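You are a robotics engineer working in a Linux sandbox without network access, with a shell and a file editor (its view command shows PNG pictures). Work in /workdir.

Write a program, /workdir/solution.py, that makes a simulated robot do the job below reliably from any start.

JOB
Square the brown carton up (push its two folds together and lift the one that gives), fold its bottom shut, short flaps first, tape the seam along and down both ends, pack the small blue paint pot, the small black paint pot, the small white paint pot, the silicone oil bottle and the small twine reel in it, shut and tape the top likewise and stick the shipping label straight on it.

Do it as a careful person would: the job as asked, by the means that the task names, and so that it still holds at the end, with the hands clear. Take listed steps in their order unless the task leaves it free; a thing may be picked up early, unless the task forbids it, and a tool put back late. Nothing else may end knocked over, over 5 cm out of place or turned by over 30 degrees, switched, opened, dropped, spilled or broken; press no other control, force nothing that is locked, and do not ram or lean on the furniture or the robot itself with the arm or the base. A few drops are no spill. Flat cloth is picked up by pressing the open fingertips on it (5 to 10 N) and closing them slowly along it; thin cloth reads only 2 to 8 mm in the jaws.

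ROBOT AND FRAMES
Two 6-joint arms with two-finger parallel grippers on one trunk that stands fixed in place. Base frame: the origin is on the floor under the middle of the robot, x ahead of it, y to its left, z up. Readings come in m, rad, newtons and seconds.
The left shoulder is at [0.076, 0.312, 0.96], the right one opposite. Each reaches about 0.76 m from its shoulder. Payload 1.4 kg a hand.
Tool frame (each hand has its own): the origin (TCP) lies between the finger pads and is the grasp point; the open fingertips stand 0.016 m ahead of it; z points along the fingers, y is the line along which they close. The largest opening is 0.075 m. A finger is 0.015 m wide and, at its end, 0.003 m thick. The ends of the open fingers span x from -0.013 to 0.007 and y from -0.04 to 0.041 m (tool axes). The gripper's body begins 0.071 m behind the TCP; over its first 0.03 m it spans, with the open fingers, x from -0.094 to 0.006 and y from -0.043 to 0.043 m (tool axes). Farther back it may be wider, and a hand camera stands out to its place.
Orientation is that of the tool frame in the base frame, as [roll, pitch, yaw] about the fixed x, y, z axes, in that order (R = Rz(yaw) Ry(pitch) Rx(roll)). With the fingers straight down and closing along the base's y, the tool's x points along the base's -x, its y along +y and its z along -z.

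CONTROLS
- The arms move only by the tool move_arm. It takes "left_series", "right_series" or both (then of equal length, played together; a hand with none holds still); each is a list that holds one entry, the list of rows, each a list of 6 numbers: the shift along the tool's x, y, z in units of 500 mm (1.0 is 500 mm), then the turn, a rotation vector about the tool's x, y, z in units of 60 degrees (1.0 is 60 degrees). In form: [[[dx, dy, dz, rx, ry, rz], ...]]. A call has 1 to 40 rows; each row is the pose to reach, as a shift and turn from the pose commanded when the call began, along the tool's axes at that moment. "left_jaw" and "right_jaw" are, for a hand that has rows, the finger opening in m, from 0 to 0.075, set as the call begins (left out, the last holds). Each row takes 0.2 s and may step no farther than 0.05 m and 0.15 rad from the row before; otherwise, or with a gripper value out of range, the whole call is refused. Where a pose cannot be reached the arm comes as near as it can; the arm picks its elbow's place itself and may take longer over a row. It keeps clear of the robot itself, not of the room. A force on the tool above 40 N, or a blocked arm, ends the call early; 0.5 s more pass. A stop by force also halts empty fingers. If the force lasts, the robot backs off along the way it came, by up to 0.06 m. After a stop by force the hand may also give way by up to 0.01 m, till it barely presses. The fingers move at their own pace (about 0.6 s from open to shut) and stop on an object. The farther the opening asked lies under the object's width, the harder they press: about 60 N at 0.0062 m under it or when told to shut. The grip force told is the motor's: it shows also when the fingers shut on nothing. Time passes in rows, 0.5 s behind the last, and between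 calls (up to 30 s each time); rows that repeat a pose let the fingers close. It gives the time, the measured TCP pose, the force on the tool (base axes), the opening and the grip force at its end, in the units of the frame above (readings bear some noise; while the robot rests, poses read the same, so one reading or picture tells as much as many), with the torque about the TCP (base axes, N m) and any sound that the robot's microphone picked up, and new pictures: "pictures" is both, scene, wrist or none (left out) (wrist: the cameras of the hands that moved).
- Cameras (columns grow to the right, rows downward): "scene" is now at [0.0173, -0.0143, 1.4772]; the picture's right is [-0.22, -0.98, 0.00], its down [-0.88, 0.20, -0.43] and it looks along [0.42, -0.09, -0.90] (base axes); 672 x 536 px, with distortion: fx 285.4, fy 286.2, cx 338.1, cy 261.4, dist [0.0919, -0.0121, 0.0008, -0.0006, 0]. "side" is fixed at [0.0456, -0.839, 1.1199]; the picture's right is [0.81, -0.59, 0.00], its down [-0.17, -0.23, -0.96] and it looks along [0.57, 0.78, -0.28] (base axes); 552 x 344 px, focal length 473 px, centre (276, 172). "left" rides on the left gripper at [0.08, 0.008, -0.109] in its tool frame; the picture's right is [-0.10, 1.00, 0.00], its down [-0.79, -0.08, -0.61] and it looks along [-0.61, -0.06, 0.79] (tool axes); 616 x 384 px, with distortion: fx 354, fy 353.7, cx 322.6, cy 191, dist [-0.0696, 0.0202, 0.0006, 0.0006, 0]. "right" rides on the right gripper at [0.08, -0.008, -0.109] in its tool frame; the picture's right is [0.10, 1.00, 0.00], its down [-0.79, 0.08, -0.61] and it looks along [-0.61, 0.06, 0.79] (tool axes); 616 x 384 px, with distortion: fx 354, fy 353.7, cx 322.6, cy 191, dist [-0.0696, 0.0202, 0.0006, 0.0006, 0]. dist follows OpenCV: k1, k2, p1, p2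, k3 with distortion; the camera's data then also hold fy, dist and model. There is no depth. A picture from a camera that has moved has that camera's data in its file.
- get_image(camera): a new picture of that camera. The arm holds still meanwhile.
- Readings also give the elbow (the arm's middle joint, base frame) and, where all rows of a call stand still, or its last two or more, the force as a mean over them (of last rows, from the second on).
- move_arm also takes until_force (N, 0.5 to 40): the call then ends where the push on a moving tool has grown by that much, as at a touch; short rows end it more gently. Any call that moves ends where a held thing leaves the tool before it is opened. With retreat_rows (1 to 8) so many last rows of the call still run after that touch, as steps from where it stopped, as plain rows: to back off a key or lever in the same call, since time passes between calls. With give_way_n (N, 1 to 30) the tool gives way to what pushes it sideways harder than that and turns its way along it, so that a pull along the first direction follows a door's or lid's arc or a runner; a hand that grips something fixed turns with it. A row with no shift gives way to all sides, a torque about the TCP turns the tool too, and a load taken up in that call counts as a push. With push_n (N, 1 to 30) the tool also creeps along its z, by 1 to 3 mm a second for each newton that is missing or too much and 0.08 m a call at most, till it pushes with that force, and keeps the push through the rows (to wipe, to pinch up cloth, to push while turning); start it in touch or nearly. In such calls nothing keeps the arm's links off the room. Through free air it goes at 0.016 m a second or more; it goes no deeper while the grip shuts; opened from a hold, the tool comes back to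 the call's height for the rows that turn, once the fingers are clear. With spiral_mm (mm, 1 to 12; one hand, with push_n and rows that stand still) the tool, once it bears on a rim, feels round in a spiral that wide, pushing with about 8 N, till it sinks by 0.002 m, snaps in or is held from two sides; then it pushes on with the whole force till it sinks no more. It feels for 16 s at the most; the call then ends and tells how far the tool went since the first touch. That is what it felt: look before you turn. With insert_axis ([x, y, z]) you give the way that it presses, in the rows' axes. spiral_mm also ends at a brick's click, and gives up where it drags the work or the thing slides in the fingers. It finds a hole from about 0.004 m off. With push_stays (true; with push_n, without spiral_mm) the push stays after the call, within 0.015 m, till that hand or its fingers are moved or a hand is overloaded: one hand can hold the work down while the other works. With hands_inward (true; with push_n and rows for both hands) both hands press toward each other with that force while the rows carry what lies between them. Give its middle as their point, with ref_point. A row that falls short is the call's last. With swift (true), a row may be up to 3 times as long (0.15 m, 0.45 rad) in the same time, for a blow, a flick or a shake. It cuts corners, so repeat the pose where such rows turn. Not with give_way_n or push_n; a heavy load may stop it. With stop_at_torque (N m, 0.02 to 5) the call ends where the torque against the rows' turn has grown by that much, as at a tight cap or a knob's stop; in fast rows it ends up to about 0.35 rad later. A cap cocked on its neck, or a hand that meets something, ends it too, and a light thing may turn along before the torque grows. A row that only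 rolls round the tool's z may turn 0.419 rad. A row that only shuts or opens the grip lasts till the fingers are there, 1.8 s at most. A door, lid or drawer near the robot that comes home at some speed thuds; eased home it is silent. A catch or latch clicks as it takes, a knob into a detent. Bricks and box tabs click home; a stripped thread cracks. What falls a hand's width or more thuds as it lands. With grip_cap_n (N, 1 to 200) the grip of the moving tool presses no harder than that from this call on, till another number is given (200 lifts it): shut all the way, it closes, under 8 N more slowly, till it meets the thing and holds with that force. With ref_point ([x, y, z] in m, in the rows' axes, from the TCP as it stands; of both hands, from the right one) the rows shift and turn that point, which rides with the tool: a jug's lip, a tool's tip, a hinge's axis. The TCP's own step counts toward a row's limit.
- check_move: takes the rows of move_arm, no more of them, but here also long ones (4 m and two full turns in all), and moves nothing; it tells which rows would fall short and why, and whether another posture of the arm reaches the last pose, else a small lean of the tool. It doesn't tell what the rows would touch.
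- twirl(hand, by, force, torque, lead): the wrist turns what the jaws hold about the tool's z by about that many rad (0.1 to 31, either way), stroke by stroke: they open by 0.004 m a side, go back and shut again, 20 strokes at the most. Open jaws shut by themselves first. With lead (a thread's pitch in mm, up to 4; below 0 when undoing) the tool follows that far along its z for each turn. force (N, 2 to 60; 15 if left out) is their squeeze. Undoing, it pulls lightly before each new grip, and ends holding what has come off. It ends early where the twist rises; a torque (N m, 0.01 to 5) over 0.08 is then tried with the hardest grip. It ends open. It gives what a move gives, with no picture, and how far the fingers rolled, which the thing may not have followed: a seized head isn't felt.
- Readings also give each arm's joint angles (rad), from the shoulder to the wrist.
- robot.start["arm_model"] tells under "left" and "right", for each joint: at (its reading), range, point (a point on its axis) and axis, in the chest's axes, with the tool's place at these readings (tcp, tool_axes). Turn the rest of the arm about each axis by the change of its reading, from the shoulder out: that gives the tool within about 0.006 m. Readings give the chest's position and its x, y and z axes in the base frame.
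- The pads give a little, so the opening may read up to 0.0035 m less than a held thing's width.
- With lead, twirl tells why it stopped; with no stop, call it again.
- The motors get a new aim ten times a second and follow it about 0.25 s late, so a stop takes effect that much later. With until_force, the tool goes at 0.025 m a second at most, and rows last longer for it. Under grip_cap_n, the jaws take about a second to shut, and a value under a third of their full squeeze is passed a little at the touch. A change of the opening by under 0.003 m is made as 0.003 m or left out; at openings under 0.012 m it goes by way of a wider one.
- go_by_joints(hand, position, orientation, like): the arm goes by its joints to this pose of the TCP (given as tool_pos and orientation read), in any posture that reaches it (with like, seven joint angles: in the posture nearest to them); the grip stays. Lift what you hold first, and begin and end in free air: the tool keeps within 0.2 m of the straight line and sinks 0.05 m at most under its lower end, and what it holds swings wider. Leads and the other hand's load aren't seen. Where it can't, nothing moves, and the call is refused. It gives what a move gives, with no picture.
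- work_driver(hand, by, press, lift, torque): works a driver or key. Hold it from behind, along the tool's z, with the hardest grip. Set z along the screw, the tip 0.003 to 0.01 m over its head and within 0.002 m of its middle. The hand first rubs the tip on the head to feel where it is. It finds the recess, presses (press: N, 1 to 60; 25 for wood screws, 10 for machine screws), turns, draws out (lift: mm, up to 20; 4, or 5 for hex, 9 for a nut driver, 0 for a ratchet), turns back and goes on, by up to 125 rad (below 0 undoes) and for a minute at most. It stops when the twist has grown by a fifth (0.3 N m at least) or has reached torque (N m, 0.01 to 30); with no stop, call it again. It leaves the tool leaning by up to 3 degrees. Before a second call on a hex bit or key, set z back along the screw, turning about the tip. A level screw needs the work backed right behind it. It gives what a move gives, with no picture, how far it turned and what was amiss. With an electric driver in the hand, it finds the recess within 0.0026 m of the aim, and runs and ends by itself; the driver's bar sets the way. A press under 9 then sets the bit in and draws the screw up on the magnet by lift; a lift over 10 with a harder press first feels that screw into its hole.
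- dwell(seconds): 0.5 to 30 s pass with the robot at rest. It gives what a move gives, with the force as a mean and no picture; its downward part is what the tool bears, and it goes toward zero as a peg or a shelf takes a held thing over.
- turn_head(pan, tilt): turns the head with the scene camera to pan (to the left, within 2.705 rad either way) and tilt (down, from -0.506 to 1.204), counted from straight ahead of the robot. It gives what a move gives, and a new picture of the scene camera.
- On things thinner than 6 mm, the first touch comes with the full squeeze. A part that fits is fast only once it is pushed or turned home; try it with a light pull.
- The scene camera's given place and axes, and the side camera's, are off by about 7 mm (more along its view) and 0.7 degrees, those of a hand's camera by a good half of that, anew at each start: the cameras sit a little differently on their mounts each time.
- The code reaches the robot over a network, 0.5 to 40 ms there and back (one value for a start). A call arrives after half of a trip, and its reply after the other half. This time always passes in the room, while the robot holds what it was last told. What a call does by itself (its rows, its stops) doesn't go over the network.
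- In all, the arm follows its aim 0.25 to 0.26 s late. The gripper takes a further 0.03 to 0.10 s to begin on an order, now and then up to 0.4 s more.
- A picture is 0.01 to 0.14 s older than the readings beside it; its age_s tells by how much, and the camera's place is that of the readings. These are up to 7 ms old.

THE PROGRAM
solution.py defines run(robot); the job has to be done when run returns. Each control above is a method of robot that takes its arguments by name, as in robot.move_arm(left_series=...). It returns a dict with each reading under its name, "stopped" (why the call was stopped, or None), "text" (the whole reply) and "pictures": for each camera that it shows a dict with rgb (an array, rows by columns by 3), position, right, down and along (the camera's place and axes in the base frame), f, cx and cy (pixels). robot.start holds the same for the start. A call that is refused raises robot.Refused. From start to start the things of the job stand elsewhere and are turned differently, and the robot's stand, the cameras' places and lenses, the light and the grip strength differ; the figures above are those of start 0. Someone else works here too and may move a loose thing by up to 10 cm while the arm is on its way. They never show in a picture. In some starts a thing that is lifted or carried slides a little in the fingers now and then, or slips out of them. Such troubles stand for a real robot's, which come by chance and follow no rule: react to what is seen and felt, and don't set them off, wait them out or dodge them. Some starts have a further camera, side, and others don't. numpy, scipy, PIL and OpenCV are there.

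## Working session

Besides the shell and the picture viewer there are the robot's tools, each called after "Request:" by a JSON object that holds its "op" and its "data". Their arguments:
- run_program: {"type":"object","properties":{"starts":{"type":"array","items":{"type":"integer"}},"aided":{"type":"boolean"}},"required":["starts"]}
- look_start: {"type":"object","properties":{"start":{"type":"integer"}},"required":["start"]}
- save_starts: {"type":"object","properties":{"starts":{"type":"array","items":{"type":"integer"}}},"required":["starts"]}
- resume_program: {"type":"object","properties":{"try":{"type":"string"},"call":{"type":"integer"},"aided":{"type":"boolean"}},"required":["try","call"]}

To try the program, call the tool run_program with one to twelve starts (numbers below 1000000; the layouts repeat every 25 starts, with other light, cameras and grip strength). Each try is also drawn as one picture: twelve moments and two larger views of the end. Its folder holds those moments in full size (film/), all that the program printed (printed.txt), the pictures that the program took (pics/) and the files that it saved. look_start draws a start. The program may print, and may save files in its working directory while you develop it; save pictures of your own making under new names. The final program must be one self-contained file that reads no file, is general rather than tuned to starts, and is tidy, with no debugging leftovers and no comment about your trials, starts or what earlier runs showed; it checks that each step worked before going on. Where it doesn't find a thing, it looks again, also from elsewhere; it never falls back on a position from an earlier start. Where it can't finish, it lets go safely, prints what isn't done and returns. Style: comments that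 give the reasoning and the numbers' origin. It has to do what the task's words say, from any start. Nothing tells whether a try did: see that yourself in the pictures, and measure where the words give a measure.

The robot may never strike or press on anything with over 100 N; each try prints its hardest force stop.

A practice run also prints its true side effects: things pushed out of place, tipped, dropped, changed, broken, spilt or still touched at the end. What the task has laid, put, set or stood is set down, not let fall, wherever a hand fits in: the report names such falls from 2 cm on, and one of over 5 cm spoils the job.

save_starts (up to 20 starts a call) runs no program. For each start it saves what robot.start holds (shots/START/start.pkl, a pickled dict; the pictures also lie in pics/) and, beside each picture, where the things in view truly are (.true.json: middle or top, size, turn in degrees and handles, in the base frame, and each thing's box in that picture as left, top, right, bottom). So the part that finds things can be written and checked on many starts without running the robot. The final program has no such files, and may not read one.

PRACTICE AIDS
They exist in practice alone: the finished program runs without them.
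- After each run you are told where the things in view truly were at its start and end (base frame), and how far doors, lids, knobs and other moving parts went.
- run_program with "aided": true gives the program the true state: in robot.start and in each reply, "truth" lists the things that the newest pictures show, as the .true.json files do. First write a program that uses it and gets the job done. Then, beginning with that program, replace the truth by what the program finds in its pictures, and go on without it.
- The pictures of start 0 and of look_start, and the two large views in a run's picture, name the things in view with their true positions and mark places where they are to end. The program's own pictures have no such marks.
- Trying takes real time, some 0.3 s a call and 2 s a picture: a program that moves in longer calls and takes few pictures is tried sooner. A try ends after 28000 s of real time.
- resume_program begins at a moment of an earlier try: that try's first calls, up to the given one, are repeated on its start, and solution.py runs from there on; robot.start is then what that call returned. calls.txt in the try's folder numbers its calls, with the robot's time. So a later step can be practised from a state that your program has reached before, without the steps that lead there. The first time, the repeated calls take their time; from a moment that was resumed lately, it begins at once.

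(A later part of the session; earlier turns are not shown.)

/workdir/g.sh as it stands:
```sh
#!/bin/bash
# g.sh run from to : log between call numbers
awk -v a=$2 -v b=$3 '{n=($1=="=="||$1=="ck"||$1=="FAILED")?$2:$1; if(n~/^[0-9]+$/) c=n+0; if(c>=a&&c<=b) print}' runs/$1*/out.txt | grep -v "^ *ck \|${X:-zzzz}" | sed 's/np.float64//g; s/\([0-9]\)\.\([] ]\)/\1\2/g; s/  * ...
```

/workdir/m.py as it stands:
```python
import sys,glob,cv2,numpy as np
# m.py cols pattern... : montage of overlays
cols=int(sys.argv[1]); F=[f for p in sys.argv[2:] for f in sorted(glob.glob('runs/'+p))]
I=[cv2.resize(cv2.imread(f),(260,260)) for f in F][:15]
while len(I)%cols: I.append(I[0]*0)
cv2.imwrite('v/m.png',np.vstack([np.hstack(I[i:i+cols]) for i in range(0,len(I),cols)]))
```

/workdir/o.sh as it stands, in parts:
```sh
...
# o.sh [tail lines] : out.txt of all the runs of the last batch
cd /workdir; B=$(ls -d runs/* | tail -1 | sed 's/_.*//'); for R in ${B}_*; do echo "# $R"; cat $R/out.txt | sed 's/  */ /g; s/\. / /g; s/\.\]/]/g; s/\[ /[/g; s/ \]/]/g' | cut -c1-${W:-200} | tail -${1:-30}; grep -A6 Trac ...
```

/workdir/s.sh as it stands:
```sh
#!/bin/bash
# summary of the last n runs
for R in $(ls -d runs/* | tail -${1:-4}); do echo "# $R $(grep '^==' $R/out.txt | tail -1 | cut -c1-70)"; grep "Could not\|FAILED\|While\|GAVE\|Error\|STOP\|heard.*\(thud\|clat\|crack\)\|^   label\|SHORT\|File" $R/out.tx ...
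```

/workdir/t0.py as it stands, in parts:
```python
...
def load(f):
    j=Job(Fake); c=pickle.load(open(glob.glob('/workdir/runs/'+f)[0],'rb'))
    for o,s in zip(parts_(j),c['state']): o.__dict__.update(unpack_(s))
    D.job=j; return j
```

```bash
cd /workdir; N=22 W=200 ./s.sh 8
```

```text
# runs/117_start26 == 1120 t1831 (2062s) stick the label on
Could not tape the first half of the top seam: the tape does not cover the seam.
FAILED 908 ['tape_half:1999', 'check_tape:2014']
Could not stick the label on: the label is still on its feeder.
FAILED 1132 ['stick_label:2173', 'take_label:2154']
Could not stick the label on: the label is still on its feeder.
FAILED 1153 ['stick_label:2173', 'take_label:2154']
Could not stick the label on: the label is still on its feeder.
FAILED 1174 ['stick_label:2173', 'take_label:2154']
Could not stick the label on: the label is still on its feeder.
FAILED 1195 ['stick_label:2173', 'take_label:2154']
GAVE UP
# runs/117_start27 == 57 t115 (132s) square the carton up
Could not square the carton up: the carton has tilted instead of opening.
FAILED 114 ['square_up:1690', 'push_folds:1669']
Could not square the carton up: the carton has tilted instead of opening.
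FAILED 148 ['square_up:1690', 'push_folds:1669']
Could not square the carton up: the carton is not to be seen.
FAILED 184 ['square_up:1693', 'locate_lying:1255', 'track:1236', 'find:1225']
Could not square the carton up: the carton has tilted instead of opening.
FAILED 225 ['square_up:1690', 'push_folds:1669']
GAVE UP
# runs/117_start28 == 1161 t1935 (1975s) DONE
Could not square the carton up: the carton has tilted instead of opening.
FAILED 83 ['square_up:1690', 'push_folds:1669']
Could not square the carton up: the carton is not to be seen.
FAILED 118 ['square_up:1693', 'locate_lying:1255', 'track:1236', 'find:1225']
Could not square the carton up: the carton has tilted instead of opening.
FAILED 135 ['square_up:1690', 'push_folds:1669']
Could not turn the carton over: the carton has not come upright.
FAILED 562 ['turn_over:2322']
Could not turn the carton over: the carton has not come upright.
FAILED 590 ['turn_over:2322']
Could not turn the carton over: the carton has not come upright.
FAILED 618 ['turn_over:2322']
   label [-10.  -4.] 1.1
# runs/117_start34 == 56 t111 (136s) square the carton up
Could not square the carton up: the carton has tilted instead of opening.
FAILED 73 ['square_up:1690', 'push_folds:1669']
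    STOP 89 ['left', 'right'] stopped in row 4 (right hand): the force on the tool passed its limit at 40 N (the reading
Could not square the carton up: a move ended early: stopped in row 4 (right hand): the force on the tool passed its limit at 40 N (the readings are from after the stop); the commanded pose is now the 
FAILED 89 ['square_up:1690', 'push_folds:1661', 'play:513']
Could not square the carton up: the carton is not to be seen.
FAILED 124 ['square_up:1693', 'locate_lying:1255', 'track:1236', 'find:1225']
Could not square the carton up: the carton is not to be seen.
FAILED 153 ['square_up:1693', 'locate_lying:1255', 'track:1236', 'find:1225']
GAVE UP
# runs/117_start35 == 448 t704 (754s) tape the second half of the bottom seam
Could not tape the first half of the bottom seam: the gun is not as expected in the hand.
FAILED 306 ['tape_half:1979', 'see_gun_in_hand:1423']
Could not tape the second half of the bottom seam: the gun is not as expected in the hand.
FAILED 478 ['tape_half:1979', 'see_gun_in_hand:1423']
Could not tape the second half of the bottom seam: the gun is not as expected in the hand.
FAILED 520 ['tape_half:1979', 'see_gun_in_hand:1423']
Could not tape the second half of the bottom seam: the gun is not as expected in the hand.
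FAILED 562 ['tape_half:1979', 'see_gun_in_hand:1423']
Could not tape the second half of the bottom seam: a move ended early: stopped in row 7 (right hand): the held thing left the tool; the commanded pose is now the measured one.
FAILED 599 ['tape_half:1975', 'take_gun:1396', 'go:438', 'play:513']
GAVE UP
# runs/117_start42 == 303 t516 (521s) tape the first half of the bottom seam
    STOP 76 ['left', 'right'] stopped in row 7 (left hand): the arm was blocked (hand on something outside); the command
    DEV 76 left 106mm 20deg [ 0.09  0.01 -0.02 -0.14 -0.25 -0.03] 7 STOP
    DEV 76 right 83mm 17deg [ 0.1   0.03  0.05  0.15 -0.12  0.03] 7 STOP
Could not square the carton up: a move ended early: stopped in row 7 (left hand): the arm was blocked (hand on something outside); the commanded pose is now the measured one.
FAILED 76 ['square_up:1690', 'push_folds:1661', 'play:513']
    STOP 93 ['left', 'right'] stopped in row 7 (left hand): the arm was blocked (hand on something outside); the command
    DEV 93 left 110mm 20deg [ 0.09  0.02 -0.03 -0.14 -0.25 -0.03] 7 STOP
    DEV 93 right 80mm 17deg [ 0.1   0.03  0.04  0.15 -0.12  0.03] 7 STOP
Could not square the carton up: a move ended early: stopped in row 7 (left hand): the arm was blocked (hand on something outside); the commanded pose is now the measured one.
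FAILED 93 ['square_up:1690', 'push_folds:1661', 'play:513']
    STOP 110 ['left', 'right'] stopped in row 7 (left hand): the arm was blocked (hand on something outside); the command
    DEV 110 left 110mm 21deg [ 0.09  0.02 -0.03 -0.14 -0.25 -0.04] 7 STOP
    DEV 110 right 79mm 17deg [ 0.1   0.04  0.04  0.14 -0.12  0.04] 7 STOP
Could not square the carton up: a move ended early: stopped in row 7 (left hand): the arm was blocked (hand on something outside); the commanded pose is now the measured one.
FAILED 110 ['square_up:1690', 'push_folds:1661', 'play:513']
Could not tape the first half of the bottom seam: the tape does not run down the end.
FAILED 395 ['tape_half:1999', 'check_tape:2006']
Could not tape the first half of the bottom seam: the tape does not run down the end.
FAILED 480 ['tape_half:1999', 'check_tape:2006']
Could not tape the first half of the bottom seam: the tape does not run down the end.
FAILED 558 ['tape_half:1999', 'check_tape:2006']
Could not tape the first half of the bottom seam: the tape does not run down the end.
# runs/117_start44 == 56 t108 (131s) square the carton up
Could not square the carton up: the carton has tilted instead of opening.
FAILED 93 ['square_up:1690', 'push_folds:1669']
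Could not square the carton up: the carton is not to be seen.
FAILED 129 ['square_up:1693', 'locate_lying:1255', 'track:1236', 'find:1225']
Could not square the carton up: the carton has tilted instead of opening.
FAILED 146 ['square_up:1690', 'push_folds:1669']
Could not square the carton up: the carton has tilted instead of opening.
FAILED 167 ['square_up:1690', 'push_folds:1669']
GAVE UP
# runs/117_start45 == 747 t1208 (1299s) fold the top flaps
Could not tape the first half of the bottom seam: the roller has run off the top.
FAILED 362 ['tape_half:1986', 'run:1542']
Could not turn the carton over: the carton has not come upright.
FAILED 588 ['turn_over:2322']
    STOP 775 ['right'] stopped in row 1 (right hand): the force on the tool passed its limit at 40 N (the reading
    DEV 775 right 108mm 22deg [ 0.    0.15  0.09 -0.06  0.33 -0.1 ] 1 STOP
Could not fold the top flaps: a move ended early: stopped in row 1 (right hand): the force on the tool passed its limit at 40 N (the readings are from after the stop); the commanded pose is now the me
FAILED 775 ['fold_flaps:1914', '<lambda>:1906', 'crease_flap:1822', 'lead:443', 'play:513']
    STOP 810 ['right'] stopped in row 1 (right hand): the force on the tool passed its limit at 41 N (the reading
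    DEV 810 right 119mm 23deg [-0.02  0.14  0.1  -0.09  0.36 -0.12] 1 STOP
Could not fold the top flaps: a move ended early: stopped in row 1 (right hand): the force on the tool passed its limit at 41 N (the readings are from after the stop); the commanded pose is now the me
FAILED 810 ['fold_flaps:1914', '<lambda>:1906', 'crease_flap:1822', 'lead:443', 'play:513']
    STOP 835 ['right'] stopped in row 1 (right hand): the force on the tool passed its limit at 42 N (the reading
    DEV 835 right 111mm 23deg [ 0.03  0.16  0.1  -0.14  0.37 -0.07] 1 STOP
Could not fold the top flaps: a move ended early: stopped in row 1 (right hand): the force on the tool passed its limit at 42 N (the readings are from after the stop); the commanded pose is now the me
FAILED 835 ['fold_flaps:1914', '<lambda>:1906', 'crease_flap:1822', 'lead:443', 'play:513']
    STOP 883 ['right'] stopped in row 1 (right hand): the force on the tool passed its limit at 43 N (the reading
    DEV 883 right 119mm 23deg [ 0.    0.15  0.11 -0.15  0.39 -0.09] 1 STOP
Could not fold the top flaps: a move ended early: stopped in row 1 (right hand): the force on the tool passed its limit at 43 N (the readings are from after the stop); the commanded pose is now the me
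FAILED 883 ['fold_flaps:1914', '<lambda>:1906', 'crease_flap:1822', 'lead:443', 'play:513']
GAVE UP
```

```bash
cd /workdir && for s in 27 28 34; do echo "## $s"; grep "  rest" runs/117_start$s/out.txt | sed 's/np.float64//g'; W=210 ./g.sh 117_start$s 57 165 | grep -v "Could not\|FAILED" | head -48; done
```

```text
## 27
  rest [ 0.3  -0.77] 5 flat [ 0.43 -0.24] 10 ((-45, 42, 90), array([0.912, 0.016])) ((44, 45, 90), array([0.356, 0.024])) home [ 0.422 -0.273]
 57 see tape gun [0.298 -0.767] 5 0.98 0.85 1.4 e 
 rest [0.3 -0.77] 5 flat [0.43 -0.24] 10 ((-45, 42, 90), array([0.912, 0.016])) ((44, 45, 90), array([0.356, 0.024])) home [0.422 -0.273]
== 57 t115 (132s) square the carton up
 58 C [0.482 -0.296] -1 [2] 1.00 0.95 0.6 e [-14 -10] -1 
 59 C [0.482 -0.296] -1 [2] 1.00 0.95 0.6 e [-14 -10] -1 
 61 C [0.482 -0.296] -1 [2] 0.99 0.68 0.6 e [-14 -10] -1 lw=2
 68 C [0.448 -0.255] 1 [2] 0.96 0.94 0.7 e [-14 -8] 0 
 69 C [0.449 -0.256] 0 [2] 0.99 0.94 0.7 e [-13 -9] -1 
 71 C [0.45 -0.256] 0 [2] 0.98 0.69 0.7 e [-12 -9] -1 lw=2
 78 C [0.443 -0.253] 1 [2] 0.98 0.94 0.8 e [-12 -8] 0 
 79 C [0.443 -0.254] 1 [2] 0.99 0.94 0.7 e [-12 -9] 0 
 81 C [0.444 -0.254] 1 [2] 0.97 0.68 0.7 e [-11 -9] 0 lw=2
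 88 C [0.438 -0.252] 2 [2] 0.98 0.94 0.8 e [-12 -9] 0 
 89 C [0.438 -0.252] 1 [2] 0.99 0.94 0.7 e [-12 -9] -1 
 91 C [0.44 -0.252] 2 [2] 0.96 0.69 0.7 e [-10 -9] 0 lw=2
 98 C [0.436 -0.25] 2 [2] 0.98 0.94 0.7 e [-12 -8] 0 
 leans (-45, 42, 90) -0.13 [0.754 0.008] 62 38 90 [0.145 0.019]
 99 C [0.436 -0.25] 2 [2] 0.98 0.94 0.7 e [-12 -8] 0 
 102 C [0.436 -0.252] 2 [2] 0.93 0.81 0.7 e [-12 -10] 0 lw=2
 106 F4 a0 l [-7 105 -1] o0 F[-1 5 2] r [-0 -275 10] o8 F[2 -10 6]
 107 F12 a0 l [-6 110 -3] o0 F[0 11 2] r [1 -276 6] o7 F[-3 -12 3]
 108 F12 a12 l [-5 112 -3] o0 F[-1 13 3] r [1 -272 30] o7 F[0 -15 1]
 109 F6 a20 l [-4 111 -2] o0 F[-0 8 4] r [-0 -265 48] o8 F[1 -9 -0]
 110 F2 a40 l [-2 111 -0] o0 F[-2 3 5] r [6 -252 95] o8 F[2 -10 1]
 113 85 l [-3 118 0] o0 F[-4 15 12] r [33 -172 145] o7 F[8 -13 0]
 121 C [0.435 -0.248] 3 [7] 0.98 0.94 0.8 e [-11 -9] 0 
 upright 0.68 1.43
 122 C [0.435 -0.248] 3 [7] 0.98 0.94 0.7 e [-11 -9] 0 
 123 C [0.435 -0.248] 3 [7] 0.98 0.94 0.7 e [-11 -9] 0 
 125 C [0.436 -0.248] 3 [7] 0.97 0.68 0.7 e [-10 -9] 0 lw=7
 132 SURE carton [0.428 -0.243] 7 [7] 0.61 0.87 0.9 e [-11 -6] 3 
 132 C [0.424 -0.243] 5 [7] 0.89 0.91 1.1 e [-15 -6] 1 
 leans (-45, 42, 90) -0.06 [0.818 0.014] 53 45 90 [0.295 0.02]
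 133 C [0.428 -0.245] 3 [7] 0.82 0.92 0.9 e [-11 -8] -1 
 136 C [0.428 -0.24] 4 [7] 0.76 0.79 0.8 e [-11 -3] 0 lw=2
 140 F4 a0 l [-7 102 1] o0 F[-2 6 3] r [1 -271 9] o8 F[-0 -8 5]
 141 F12 a0 l [-6 108 -1] o0 F[-1 14 3] r [2 -273 7] o8 F[-0 -14 3]
 142 F12 a12 l [-7 110 -3] o0 F[-2 13 3] r [4 -269 34] o8 F[2 -16 1]
 143 F6 a20 l [-8 107 -2] o0 F[-1 8 2] r [4 -263 54] o8 F[1 -10 1]
 144 F2 a40 l [-7 106 -1] o0 F[-0 2 3] r [7 -237 102] o8 F[1 -6 3]
 147 85 l [-7 109 -1] o0 F[-5 13 11] r [29 -170 152] o8 F[4 -12 3]
 155 C [0.428 -0.241] 5 [4] 0.99 0.95 0.7 e [-10 -9] 0 
 upright 0.69 1.44
 156 C [0.427 -0.241] 5 [4] 0.99 0.94 0.6 e [-11 -9] 0 
 leans (-45, 36, 90) -0.08 [0.83 0.014] 53 45 90 [0.283 0.022]
 157 C [0.427 -0.241] 5 [4] 0.99 0.94 0.6 e [-11 -9] 0 
 160 C [0.428 -0.243] 5 [4] 0.94 0.79 0.7 e [-10 -11] 0 lw=5
 164 F4 a0 l [-8 101 1] o0 F[-2 5 2] r [1 -274 9] o7 F[-2 -6 4]
## 28
  rest [ 0.22 -0.75] 0 flat [ 0.46 -0.27] 10 ((-60, 36, 90), array([0.606, 0.016])) ((35, 45, 90), array([0.167, 0.016])) home [ 0.451 -0.231]
 57 C [0.366 -0.21] 3 [2] 0.99 0.96 0.5 e 
 58 C [0.366 -0.21] 3 [2] 1.00 0.95 0.5 e 
 60 C [0.366 -0.21] 3 [2] 0.98 0.68 0.6 e lw=2
 67 C [0.459 -0.261] 9 [2] 1.00 0.95 0.6 e [-5 1] 0 
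 leans (-45, 42, 90) -0.05 [0.814 0.017] 35 45 90 [0.419 0.021]
 68 C [0.459 -0.262] 9 [2] 1.00 0.95 0.6 e [-5 0] 0 
 71 C [0.459 -0.262] 9 [2] 1.00 0.79 0.6 e lw=2
 75 F4 a0 l [-2 108 2] o0 F[-0 3 2] r [-1 -274 5] o8 F[2 -9 2]
 76 F12 a0 l [-2 113 0] o0 F[-3 14 3] r [1 -276 5] o7 F[3 -15 2]
 77 F12 a12 l [-2 114 -0] o0 F[-2 15 3] r [3 -272 35] o7 F[3 -16 0]
 78 F6 a20 l [-2 111 1] o0 F[-2 9 3] r [2 -264 53] o8 F[0 -9 1]
 79 F2 a40 l [-1 109 3] o0 F[-1 2 3] r [5 -236 100] o8 F[2 -6 1]
 82 85 l [-1 114 4] o0 F[-6 16 12] r [30 -183 163] o8 F[8 -12 2]
 90 C [0.458 -0.263] 9 [12] 0.99 0.95 0.7 e [-4 1] 0 
 upright 0.69 1.44
 leans (-45, 42, 90) -0.05 [0.824 0.015] 35 45 90 [0.384 0.02]
 91 C [0.458 -0.264] 9 [12] 0.99 0.95 0.7 e [-4 0] 0 
 94 C [0.458 -0.264] 9 [12] 0.99 0.79 0.7 e lw=12
 98 F4 a0 l [-6 101 2] o0 F[-2 6 3] r [-3 -268 5] o8 F[2 -9 3]
 99 F12 a0 l [-4 108 0] o0 F[-3 10 1] r [-2 -267 6] o8 F[2 -15 3]
 100 F12 a12 l [-27 71 9] o0 F[-1 6 -1] r [-8 -186 44] o8 F[-1 -3 1]
 101 F6 a20 l [-22 74 10] o0 F[-1 0 -0] r [-4 -205 57] o8 F[1 -1 -1]
 102 F2 a40 l [-16 88 3] o0 F[-2 1 1] r [-1 -206 99] o8 F[2 -2 -0]
 105 85 l [-16 88 3] o0 F[-5 6 7] r [7 -137 164] o8 F[2 -6 3]
 106 top l [-16 89 3] o0 F[-5 9 8] r [0 -142 153] o8 F[4 -10 6]
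 108 free r [-18 -108 137] o8 F[0 -2 1]
 109 over r [-28 -30 95] o7 F[-3 -8 3]
 110 back r [-12 -85 144] o8 F[-1 -1 0]
 111 off r [-2 -113 232] o8 F[-1 0 -2]
 113 UNSURE carton [0.466 -0.261] 3 [82] 0.17 0.30 6.6 e [40 -60] 5 
 113 UNSURE carton [0.386 -0.263] -1 [82] 0.30 0.62 7.3 e [-40 -62] 1 
 114 UNSURE carton [0.386 -0.263] -2 [82] 0.31 0.62 6.6 e [-40 -62] 0 
 116 UNSURE carton [0.389 -0.26] -1 [82] 0.30 0.64 6.4 e [-37 -59] 1 
 118 UNSURE carton [0.385 -0.264] -1 [82] 0.29 0.60 7.7 e [-41 -63] 1 
 122 C [0.422 -0.2] -2 [21] 1.00 0.95 0.6 e [-4 1] 0 
 upright 0.75 1.44
 leans (-45, 36, -90) -0.4 [0.521 -0.012] 62 45 90 [0.467 0.03]
 123 C [0.422 -0.2] -2 [20] 0.99 0.95 0.6 e [-4 1] 0 
 126 C [0.422 -0.201] -2 [21] 1.00 0.88 0.6 e [-4 0] 0 lb=1 lt=1 lw=21
 130 F6 a20 l [2 76 35] o0 F[-0 3 5] r [-6 -223 60] o8 F[2 -4 -1]
 131 F2 a40 l [5 76 36] o0 F[-2 2 7] r [-1 -220 96] o8 F[2 -4 -0]
 134 85 l [9 81 36] o0 F[-2 5 11] r [9 -208 152] o6 F[-9 -25 12]
 142 C [0.426 -0.186] -4 [7] 1.00 0.95 0.6 e 
 upright 0.78 1.45
 143 C [0.426 -0.186] -3 [7] 0.99 0.95 0.5 e 
 144 C [0.426 -0.186] -3 [7] 1.00 0.95 0.5 e 
 146 C [0.426 -0.187] -4 [7] 0.99 0.71 0.6 e lw=8
 153 SURE carton [0.458 -0.263] 4 [7] 0.72 0.92 0.8 e 
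## 34
  rest [ 0.24 -0.77] 5 flat [ 0.49 -0.24] 0 ((-45, 42, 90), array([0.59 , 0.019])) ((53, 45, 90), array([0.235, 0.03 ])) home [ 0.455 -0.226]
 57 C [0.493 -0.244] -7 [2] 0.99 0.94 0.7 e [3 3] 0 
 leans (-45, 42, 90) -0.11 [0.466 0.01] 62 45 90 [0.276 0.016]
 58 C [0.493 -0.244] -7 [2] 1.00 0.94 0.7 e [3 3] 0 
 61 C [0.492 -0.244] -7 [2] 0.99 0.87 0.7 e [2 3] 0 lw=2
 65 F4 a0 l [-4 101 3] o0 F[0 3 2] r [1 -273 8] o8 F[-1 -9 4]
 66 F12 a0 l [-4 106 2] o0 F[2 13 3] r [4 -274 6] o8 F[-3 -15 2]
 67 F12 a12 l [-2 109 2] o0 F[1 14 4] r [5 -268 34] o8 F[-0 -16 2]
 68 F6 a20 l [-2 108 3] o0 F[0 7 3] r [3 -262 53] o8 F[-1 -9 1]
 69 F2 a40 l [-2 108 3] o0 F[-2 3 6] r [10 -251 98] o8 F[-2 -9 2]
 72 85 l [-1 111 5] o0 F[-4 16 12] r [26 -157 151] o8 F[5 -13 2]
 80 C [0.491 -0.247] -6 [10] 1.00 0.93 0.8 e [3 4] 1 
 upright 0.72 1.43
 81 C [0.491 -0.247] -6 [10] 0.99 0.94 0.7 e [3 4] 1 
 leans (-45, 42, 90) -0.07 [0.482 0.014] 62 38 90 [0.296 0.018]
 82 C [0.491 -0.247] -6 [10] 1.00 0.93 0.7 e [3 4] 1 
 85 C [0.491 -0.248] -6 [10] 0.98 0.86 0.7 e [3 3] 1 lw=10
 STOP 89 ['left', 'right'] stopped in row 4 (right hand): the force on the tool passed its limit at 40 N (the reading
 96 C [0.49 -0.254] -7 [14] 0.99 0.93 0.8 e [3 3] 0 
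 upright 0.76 1.43
 leans (-45, 36, 90) -0.07 [0.477 0.018] 35 45 90 [0.79 0.02]
 97 C [0.49 -0.254] -7 [14] 0.98 0.93 0.8 e [3 3] 0 
 100 C [0.49 -0.254] -7 [14] 0.98 0.83 0.9 e [3 3] 0 lw=14
 104 F4 a0 l [-6 99 4] o0 F[1 4 2] r [-2 -262 6] o8 F[-2 -7 3]
 105 F12 a0 l [-6 103 3] o0 F[2 13 3] r [0 -263 7] o8 F[-2 -17 3]
 106 F12 a12 l [-30 61 8] o0 F[0 6 0] r [-16 -191 44] o8 F[-1 -4 0]
 107 F6 a20 l [-28 63 6] o0 F[-1 -0 1] r [-11 -204 57] o8 F[0 -1 -1]
 108 F2 a40 l [-26 67 5] o0 F[-3 -1 4] r [-3 -207 98] o9 F[2 -2 -2]
 111 85 l [-25 68 5] o0 F[-5 4 7] r [11 -135 167] o9 F[2 -7 4]
 112 top l [-25 68 5] o0 F[-6 8 8] r [8 -141 154] o9 F[0 -10 7]
 114 free r [-23 -111 131] o9 F[1 -1 0]
 115 over r [-33 -40 85] o8 F[-4 -7 4]
 116 back r [-11 -88 136] o9 F[-0 -0 -1]
 117 off r [0 -110 224] o9 F[-0 1 -2]
 119 UNSURE carton [0.495 -0.254] -5 [83] 0.38 0.61 5.7 e [-5 -68] 0 
 119 UNSURE carton [0.495 -0.256] -5 [84] 0.38 0.61 5.7 e [-5 -70] 0 
 120 UNSURE carton [0.495 -0.256] -5 [84] 0.41 0.61 5.8 e [-5 -70] 0 
 122 UNSURE carton [0.493 -0.256] -7 [83] 0.30 0.62 6.1 e [-7 -70] -2 
 124 UNSURE carton [0.462 -0.253] -4 [83] 0.31 0.60 8.1 e [-38 -67] 1 
 128 C [0.502 -0.182] -4 [38] 0.98 0.91 0.9 e [2 4] 1 
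 upright 0.85 1.4
 leans (-60, 42, 90) -0.37 [0.171 -0.014] 62 45 90 [0.486 0.05]
 129 C [0.502 -0.182] -4 [37] 0.97 0.91 0.9 e [2 4] 1 
 132 C [0.502 -0.183] -4 [38] 0.98 0.87 0.9 e [2 3] 1 lb=1 lt=2 lw=37
 136 F6 a20 l [-3 66 32] o0 F[-2 6 6] r [-4 -226 55] o8 F[2 -6 -1]
 137 F2 a40 l [1 69 33] o0 F[-1 1 7] r [0 -221 96] o8 F[-0 -4 -0]
 140 85 l [7 78 38] o0 F[-0 1 4] r [4 -132 180] o8 F[-4 -14 12]
 141 top l [8 80 37] o0 F[-3 4 9] r [3 -148 171] o9 F[-6 -16 13]
 143 free r [-11 -112 135] o9 F[0 -1 -0]
```

```bash
cd /workdir && for s in 26 35 45 42 44; do echo "## $s"; W=130 ./g.sh 117_start$s 57 150 | grep  "leans\| F[0-9]* a\| 85 \| top \| free \| over \| back \| off \|stand it" | head -12; done; ls old; ls runs/117_start27 | grep -v "^o0\|^see\|^ck"
```

```text
## 26
 leans (-75, 36, -90) -0.02 [0.593 0.016] 62 45 90 [0.386 0.023]
 85 F4 a0 l [-7 106 -1] o0 F[-1 5 2] r [3 -276 7] o8 F[-2 -8 4]
 86 F12 a0 l [-8 108 -3] o0 F[-3 17 2] r [4 -277 5] o7 F[-0 -15 3]
 87 F12 a12 l [-8 108 -3] o0 F[-1 15 3] r [6 -271 36] o7 F[2 -18 0]
 88 F6 a20 l [-8 110 -1] o0 F[-2 9 4] r [3 -263 51] o7 F[-0 -10 1]
 89 F2 a40 l [-7 109 -0] o0 F[2 2 6] r [8 -235 100] o8 F[2 -6 2]
 92 85 l [-7 109 -0] o0 F[1 2 3] r [1 -113 158] o8 F[3 -3 5]
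 93 top l [-7 109 -0] o0 F[1 2 4] r [1 -103 157] o8 F[1 -1 8]
 95 free r [1 -102 157] o8 F[2 -1 8]
 96 over r [-8 -17 116] o8 F[-2 -3 10]
 97 back r [-7 -78 150] o8 F[1 1 4]
 98 off r [-2 -113 223] o8 F[1 1 -1]
## 35
 leans (-75, 42, -90) 0.0 [1.018 0.046] 62 45 90 [0.281 0.073]
 75 F4 a0 l [-9 106 -2] o0 F[-2 5 2] r [1 -272 4] o8 F[-1 -7 4]
 76 F12 a0 l [-9 107 -4] o0 F[-3 13 2] r [5 -274 3] o7 F[-0 -14 0]
 77 F12 a12 l [-9 108 -5] o0 F[-2 14 3] r [5 -269 33] o7 F[-1 -14 2]
 78 F6 a20 l [-7 109 -3] o0 F[0 8 3] r [2 -262 48] o8 F[2 -9 -1]
 79 F2 a40 l [-4 112 -2] o0 F[-1 4 4] r [9 -246 98] o8 F[2 -9 1]
 82 85 l [-4 112 -2] o0 F[-1 4 3] r [-2 -115 152] o8 F[3 -4 4]
 83 top l [-4 112 -2] o0 F[-0 4 2] r [-0 -102 152] o9 F[2 -1 8]
 85 free r [-0 -102 153] o9 F[1 -0 8]
 86 over r [-5 -14 111] o8 F[-0 -4 11]
 87 back r [-8 -90 135] o8 F[-1 1 -1]
 88 off r [0 -113 226] o8 F[-1 1 -0]
## 45
 leans (-60, 36, 90) -0.04 [0.431 0.017] 62 38 90 [0.122 0.029]
 85 F4 a0 l [-5 104 2] o0 F[-1 6 2] r [-0 -272 6] o9 F[-1 -6 4]
 86 F12 a0 l [-5 109 -1] o0 F[-3 15 4] r [4 -274 5] o8 F[-1 -15 4]
 87 F12 a12 l [-5 109 -1] o0 F[-3 16 5] r [3 -270 34] o8 F[0 -15 1]
 88 F6 a20 l [-3 108 1] o0 F[-1 7 5] r [3 -262 50] o8 F[1 -10 0]
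 89 F2 a40 l [-3 109 1] o0 F[-2 3 5] r [3 -235 92] o9 F[2 -5 0]
 92 85 l [-3 109 1] o0 F[-4 9 8] r [11 -136 154] o9 F[2 -7 4]
 93 top l [-3 109 1] o0 F[-2 6 5] r [12 -132 155] o9 F[0 -6 10]
 95 free r [10 -118 156] o9 F[1 -2 7]
 96 over r [-1 -10 114] o9 F[0 -3 13]
 97 back r [-4 -91 147] o9 F[0 0 1]
 98 off r [-1 -112 234] o9 F[0 1 0]
## 42
 leans (-45, 30, 90) -0.09 [0.269 0.018] 53 45 90 [0.726 0.018]
 75 F4 a0 l [-6 109 -2] o0 F[1 4 1] r [2 -273 8] o8 F[-3 -8 4]
 leans (-45, 30, 90) -0.09 [0.272 0.018] 53 45 90 [0.725 0.019]
 85 C [0.497 -0.231] -12 [2] 0.98 0.93 0.7 e [-12 -7] 0 
 92 F4 a0 l [-7 113 -3] o0 F[-1 7 2] r [0 -269 7] o8 F[-3 -11 5]
 leans (-45, 30, 90) -0.09 [0.267 0.015] 62 45 90 [0.684 0.016]
 109 F4 a0 l [-6 106 -0] o0 F[-1 7 4] r [2 -273 7] o8 F[-2 -10 4]
 leans (-60, 42, -90) -0.06 [0.576 0.012] 44 45 90 [0.738 0.018]
 126 F4 a0 l [-3 108 -4] o0 F[-2 9 3] r [3 -277 7] o8 F[-4 -12 5]
 127 F12 a0 l [-1 108 -5] o0 F[4 16 4] r [4 -277 5] o7 F[-4 -18 2]
 128 F12 a12 l [0 110 -5] o0 F[5 14 2] r [9 -272 36] o8 F[-3 -17 0]
 129 F6 a20 l [0 110 -4] o0 F[1 10 3] r [8 -265 55] o8 F[-3 -11 1]
## 44
 leans (-45, 30, 90) -0.11 [0.494 0.013] 44 38 90 [0.454 0.019]
 85 F4 a0 l [-4 105 1] o0 F[-2 6 2] r [-0 -273 3] o8 F[0 -9 4]
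 86 F12 a0 l [-5 110 -0] o0 F[-1 14 4] r [2 -276 2] o8 F[0 -16 3]
 87 F12 a12 l [-4 110 -0] o0 F[-1 14 5] r [3 -271 37] o8 F[0 -16 2]
 88 F6 a20 l [-4 108 1] o0 F[-2 9 7] r [3 -265 52] o8 F[1 -9 -0]
 89 F2 a40 l [-3 109 2] o0 F[-0 3 4] r [12 -249 104] o8 F[3 -10 1]
 92 85 l [-4 120 3] o0 F[-5 13 12] r [35 -183 163] o8 F[6 -14 2]
 leans (-45, 30, 90) -0.17 [0.524 0.009] 44 45 90 [0.338 0.016]
 109 F4 a0 l [-4 105 2] o0 F[-1 5 3] r [1 -269 4] o8 F[0 -6 2]
 110 F12 a0 l [-4 110 1] o0 F[-1 14 3] r [3 -272 3] o8 F[1 -16 1]
 111 F12 a12 l [-31 55 12] o0 F[-2 2 0] r [-0 -197 55] o8 F[1 -4 -1]
 112 F6 a20 l [-22 55 17] o0 F[0 -0 0] r [-2 -205 61] o8 F[2 -2 -1]
e_fold.py
e_hand.py
e_stand.py
fita.py
fitb.py
fitf.py
s1.py
s10.py
s11.py
s12.py
s13.py
s14.py
s15.py
s16.py
s17.py
s18.py
s19.py
s2.py
s20.py
s21.py
s22.py
s23.py
s3.py
s4.py
s5.py
s6.py
s7.py
s8.py
s9.py
stiff.py
t1.py
top.py
tr.py
calls.txt
film
film.png
out.txt
pics
printed.txt
solution.py
```

```bash
cd /workdir && W=210 ./g.sh 117_start26 1120 1160 | head -30; W=230 X="^(" ./g.sh 117_start26 815 912 | head -40; python3 m.py 4 '117_start26/o112*' '117_start26/o113*' '117_start26/o090*' 2>&1 | tail -1; ls runs/117_start26/pics | tail -12
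```

```text
== 1120 t1831 (2062s) stick the label on
 1121 C [0.465 -0.226] 0 [93 89 87 88 90] 0.98 0.87 0.5 e 
 1122 see label [0.638 0.096] -9 0.75 0.64 1.2 e [-8 -10 0] 1 
 1124 see label [0.637 0.096] -9 0.70 0.61 1.4 e [-9 -10 0] 1 
 1129 at l [-50 -3 13] o29 F[-2 -0 2]
 1131 peeled l [-132 -3 87] o0 F[1 0 -2]
 on feeder 0.95
Could not stick the label on: the label is still on its feeder.
FAILED 1132 ['stick_label:2173', 'take_label:2154']
 1137 C [0.465 -0.226] 0 [93 88 86 87 90] 0.98 0.87 0.5 e 
 flaps [88 86 87 90] bb=90 rb=93 bt=90 ft=90 lt=90 rt=97
 1142 C [0.465 -0.226] 0 [93 87 86 87 90] 0.99 0.87 0.5 e 
 1143 see label [0.638 0.096] -9 0.74 0.65 1.1 e [-8 -10 0] 1 
 1145 see label [0.637 0.096] -9 0.71 0.60 1.5 e [-9 -10 0] 1 
 1150 at l [-49 -3 13] o30 F[-1 1 2]
 1152 peeled l [-131 -4 89] o0 F[1 -0 -2]
 on feeder 0.94
Could not stick the label on: the label is still on its feeder.
FAILED 1153 ['stick_label:2173', 'take_label:2154']
 1158 C [0.465 -0.226] 0 [93 86 86 86 90] 1.00 0.87 0.5 e 
 flaps [86 86 86 90] bb=90 rb=93 bt=90 ft=90 lt=90 rt=97
 815 C [0.461 -0.22] -1 [93 43 95 44 90] 0.97 0.93 0.5 e 
 817 C [0.461 -0.219] -1 [93 43 95 44 90] 0.99 0.92 0.5 e [-9 -6] bb=90 lb=90 bt=39 ft=38 lt=88 rt=98 lw=88
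 821 half r [51 -58 135] o0 F[4 -1 3]
 822 C [0.461 -0.219] -1 [93 43 95 44 90] 1.00 0.88 0.5 e [-9 -6] bb=90 lb=90 bt=54 ft=38 lt=88 rt=98 lw=88
 829 down r [37 -56 110] o0 F[1 -1 16]
 831 C [0.456 -0.218] -2 [93 43 95 90 90] 1.00 0.76 0.6 e [-9 -7] bb=90 lb=90 bt=90 ft=38 lt=90 rt=98 lw=88
 843 held 39 l [2 61 113] o44 F[3 0 11] r [43 -56 110] o0 F[2 -2 15]
 845 UNSURE carton [0.452 -0.222] -3 [93 90 90 90 90] 0.07 0.32 5.2 e [14 42] bb=90 fb=90 rb=93 bt=53 ft=90 rt=98
 845 C [0.429 -0.27] -15 [93 90 90 90 90] 0.99 0.78 0.7 e [-8 -6] bb=90 fb=90 rb=93 bt=53 ft=90 rt=98
 846 see tape gun [0.293 -0.726] 4 0.99 0.86 1.2 e 
 848 see tape gun [0.285 -0.728] 4 0.93 0.88 0.4 e [-17 -8 0] -1 
 droop [0 0 0] [(0.11), (0.13), (0.15), (0.18), (0.21), (0.25), (0.3), (0.3), (0.23), (0.19), (0.16), (0.13), (0.09)]
 860 held [-1 -1 1] [-0.1 1.9 0] 0.68 roller moved [5 -1 -1] ('e', array([-7., -7., -2]), array([-8., -8., -1]))
 heard 896 snap
 heard 3 1
 904 UNSURE carton [0.429 -0.273] -8 [93 90 89 90 90] 0.18 0.21 5.8 e 
 904 C [0.435 -0.129] 2 [93 90 87 89 90] 0.95 0.88 0.6 e 
 end 301 [-0.02 -0.107 0] [0.028 -0.107 0.096] [0.004 -0.107 0.048]
 covered 0.1
 covered 0.02
Could not tape the first half of the top seam: the tape does not cover the seam.
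FAILED 908 ['tape_half:1999', 'check_tape:2014']
 911 C [0.435 -0.13] 2 [93 90 86 88 90] 0.95 0.88 0.6 e 
 flaps [54 86 42 90] bb=90 fb=90 lb=90 bt=45 ft=53 lt=89 lw=88
972_scene.json
972_scene.png
984_scene.json
984_scene.png
985_scene.json
985_scene.png
987_right.json
987_right.png
998_scene.json
998_scene.png
999_right.json
999_right.png
```

```bash
cd /workdir && ls runs/117_start26/pics | grep "^11[23]" | grep png; cat crop.py; python - <<'E'
import cv2,numpy as np,json
ims=[]
for r,n in (('117_start26','1122'),('117_start26','1124'),('117_start26','1132'),('117_start26','1143')):
    im=cv2.imread(f'runs/{r}/pics/{n}_scene.png'); c=json.load(open(f'runs/{r}/pics/{n}_scene.json'))
    P=np.array([0.64,0.1,0.815])-c['position']; z=P@c['along']; u=c['cx']+c['f']*(P@c['right'])/z; v=c['cy']+c['f']*(P@c['down'])/z
    ims.append(cv2.resize(im[int(v)-45:int(v)+55,int(u)-50:int(u)+50],None,fx=3.5,fy=3.5,interpolation=cv2.INTER_CUBIC))
cv2.imwrite('v/m.png',np.hstack(ims))
E
```

```text
import cv2,glob,sys,numpy as np
# crop.py n x0 y0 x1 y1 scale [cols] [cam]
R=sorted(glob.glob('runs/*'))[-1]; n,x0,y0,x1,y1=map(int,sys.argv[1:6]); s=float(sys.argv[6]); cols=int(sys.argv[7]) if len(sys.argv)>7 else n
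F=sorted(glob.glob(R+'/pics/*%s.png'%(sys.argv[8] if len(sys.argv)>8 else 'side')),key=lambda s:int(s.split('/')[-1].split('_')[0]))[-n:]
I=[cv2.resize(cv2.imread(f)[y0:y1,x0:x1],None,fx=s,fy=s,interpolation=cv2.INTER_CUBIC) for f in F]
while len(I)%cols: I.append(I[0]*0)
cv2.imwrite('v/m.png',np.vstack([np.hstack(I[i:i+cols]) for i in range(0,len(I),cols)]))
print(open(R+'/calls.txt').read().split('\n')[-2][:30])[ WARN:0@0.009] global loadsave.cpp:275 findDecoder imread_('runs/117_start26/pics/1122_scene.png'): can't open/read file: check file path/integrity
Traceback (most recent call last):
  File "<stdin>", line 4, in <module>
FileNotFoundError: [Errno 2] No such file or directory: 'runs/117_start26/pics/1122_scene.json'
```

View /workdir/v/m.png

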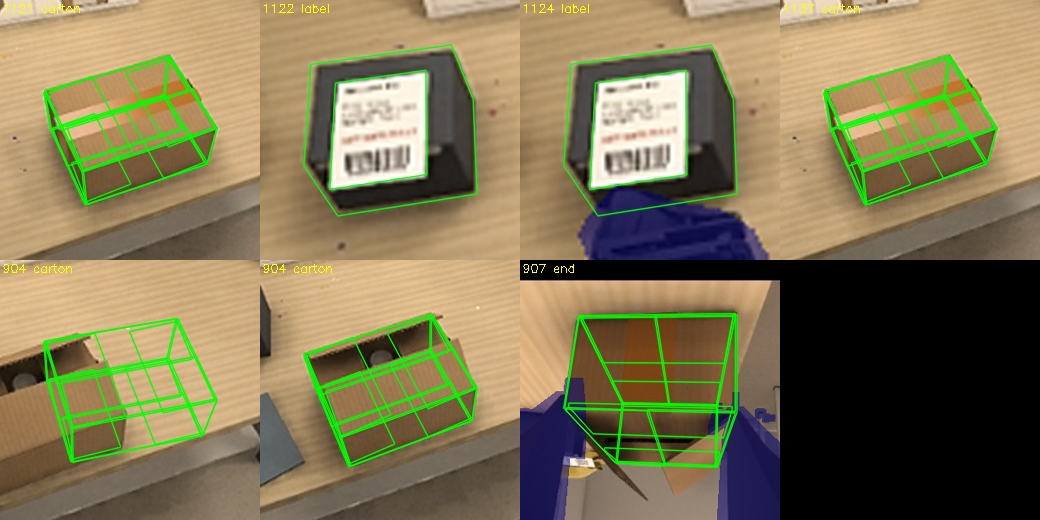

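```bash
cd /workdir && sed -n 18,135p src/p3_things.py
```

```text
def rigid(parts):
    """The model of a rigid thing: its parts at a given pose."""
    return lambda M: [(app(M, points), colour) for points, colour in parts]


# The carton, between the mid-planes of its walls. Its frame has y along the seam and z toward the
# end that is up; its sides are named as the robot sees them while it stands.
HALF_WIDTH, HALF_LENGTH, WALL, FLAP, CARD = 0.0775, 0.105, 0.101, 0.078, 0.0035
NEAR, LEFT, FAR, RIGHT = range(4)
OPEN, SHUT = np.zeros(4), np.full(4, 90.0)


def carton_wall(side, square):
    """A frame in the middle of a wall, x outward; square is the angle between the walls."""
    across = Rz(square - 90) @ [HALF_WIDTH, 0, 0]
    middle = (-across, [0, HALF_LENGTH, 0], across, [0, -HALF_LENGTH, 0])[side]
    return frame(middle, Rz(180 - 90 * side + side % 2 * (square - 90)))


def carton_plates(middle, square, upper=OPEN, lower=OPEN):
    """For each side its wall, its upper flap and its lower flap."""
    plates = []
    for side in range(4):
        wall, width = middle @ carton_wall(side, square), 2 * (HALF_LENGTH, HALF_WIDTH)[side % 2]
        plates.append(Box(wall, [CARD, width, WALL]))
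        for end, angle in ((1, upper[side]), (-1, lower[side])):
            # The short flaps are hinged one card's thickness deeper, so that they lie underneath.
            crease = frame(UP * end * (WALL / 2 - CARD * (side % 2)), Ry(-end * angle))
            plates.append(Box(wall @ crease @ frame(UP * end * FLAP / 2), [CARD, width - 0.005, FLAP]))
    return plates


def lying_plates(M, square, far_flaps=OPEN):
    """The carton on its long wall, whose middle is at M; y points along that wall to the left fold."""
    across = Rz(square - 90) @ [HALF_WIDTH, 0, 0]
    return carton_plates(M @ frame(UP * CARD / 2, Ry(-90)) @ frame(across), square, OPEN, far_flaps)


def card(plates):
    return [(plate.corners(), 'card') for plate in plates]


def flat_carton(M):
    return card(lying_plates(M, 2))


# The tape gun lies on its side. Its frame is in the middle of the handle, x toward the head.
GUN_HEIGHT, GUN_WEIGHT, GUN_MIDDLE = 0.029, 3.7, np.array([0.115, 0.012, 0])
ROLL, ROLLER, ROLLER_RADIUS = np.array([0.13, 0.027, 0]), np.array([0.234, -0.032, 0]), 0.012
GUN_BALLS = np.array([(-0.04, 0, 0, 0.025), (0, 0, 0, 0.025), (0.04, 0, 0, 0.025), (*ROLL, 0.058),
                      (0.17, 0, 0, 0.035), (0.225, -0.025, 0, 0.032)])
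gun = rigid([(cuboid((-0.06, 0.07), (-0.011, 0.011), (-0.0135, 0.0135)), 'red'),
             (np.r_[drum(0.012, -0.026, 0.026, ROLLER), drum(0.012, -0.026, 0.026, [0.18, 0, 0])], None),
             (drum(0.053, -0.0245, 0.0245, ROLL), 'tape'), (drum(0.0355, 0.023, 0.024, ROLL), 'red')])

# The label lies on its feeder. Their frame is in the label's middle, x away from its free end.
LABEL_HEIGHT, LABEL = 0.075, cuboid((-0.057, 0.057), (-0.038, 0.038), (0, 0.0001))
FEEDER = cuboid((-0.028, 0.084), (-0.06, 0.06), (-LABEL_HEIGHT, -0.001))
label = rigid([(LABEL, 'white')])
feeder = rigid([(FEEDER, 'black'), (LABEL, 'white')])


class Item:
    """A thing to be packed, with its frame under its foot.

    It is taken by its top, with the TCP at the height grip; held is its width there.
    """

    def __init__(self, name, height, width, grip, held, parts):
        self.name, self.height, self.width, self.model = name, height, width, rigid(parts)
        self.grip, self.held = grip, held


def paint_pot(colour):
    # The paper label on the lower half may face any way.
    return Item(f'{colour} paint pot', 0.06, 0.044, 0.06, 0.037, [
        (drum(0.022, 0, 0.032), None), (drum(0.0215, 0.032, 0.038), colour), (drum(0.0187, 0.047, 0.0595), colour)])


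MAT = 0.006
ITEMS = [paint_pot('blue'), paint_pot('black'), paint_pot('white'),
         Item('oil bottle', 0.074, 0.032, 0.054, 0.031,
              [(drum(0.016, 0, 0.04), None), (np.r_[drum(0.0155, 0.04, 0.05), drum(0.008, 0.05, 0.06)], 'yellow'),
               (drum(0.0092, 0.062, 0.074), 'white')]),
         Item('twine reel', 0.052, 0.044, 0.048, 0.043,
              [(drum(0.0195, 0.003, 0.05), 'red'), (drum(0.022, 0.05, 0.052), 'buff')])]


# ---------------------------------------------------------------------------------------------
# Looking
# ---------------------------------------------------------------------------------------------

class Sighting:
    """Where a thing was seen, its further measures, and how far to trust that."""

    def __init__(self, pictures, pose, shape, doubt, share, score):
        self.pictures, self.pose, self.shape = pictures, pose, shape
        self.doubt, self.share, self.score, self.merit = doubt, share, score, score + 0.5 * share

    @property
    def sure(self):
        """Most of the outline is there, the colours fill it, and its place is known to 4 mm."""
        return bool(self.share > 0.55 and self.score > 0.35 and self.doubt[:2].max() < 0.004)

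    @property
    def clear(self):
        """No second look is needed. A model with free measures can be bent to fit a wrong place."""
        return self.sure and (self.share > 0.75 or not len(self.shape))


def measure(pictures, model, guess, shape=(), slack=()):
    """Fits model(pose, *shape) near a guess: the pose shifts and turns on the bench."""
    def placed(x):
        return frame(guess[:3, 3] + [x[0], x[1], 0], Rz(x[2]) @ guess[:3, :3])

    def parts(x):
        return model(placed(x), *(shape + x[3:]))
```

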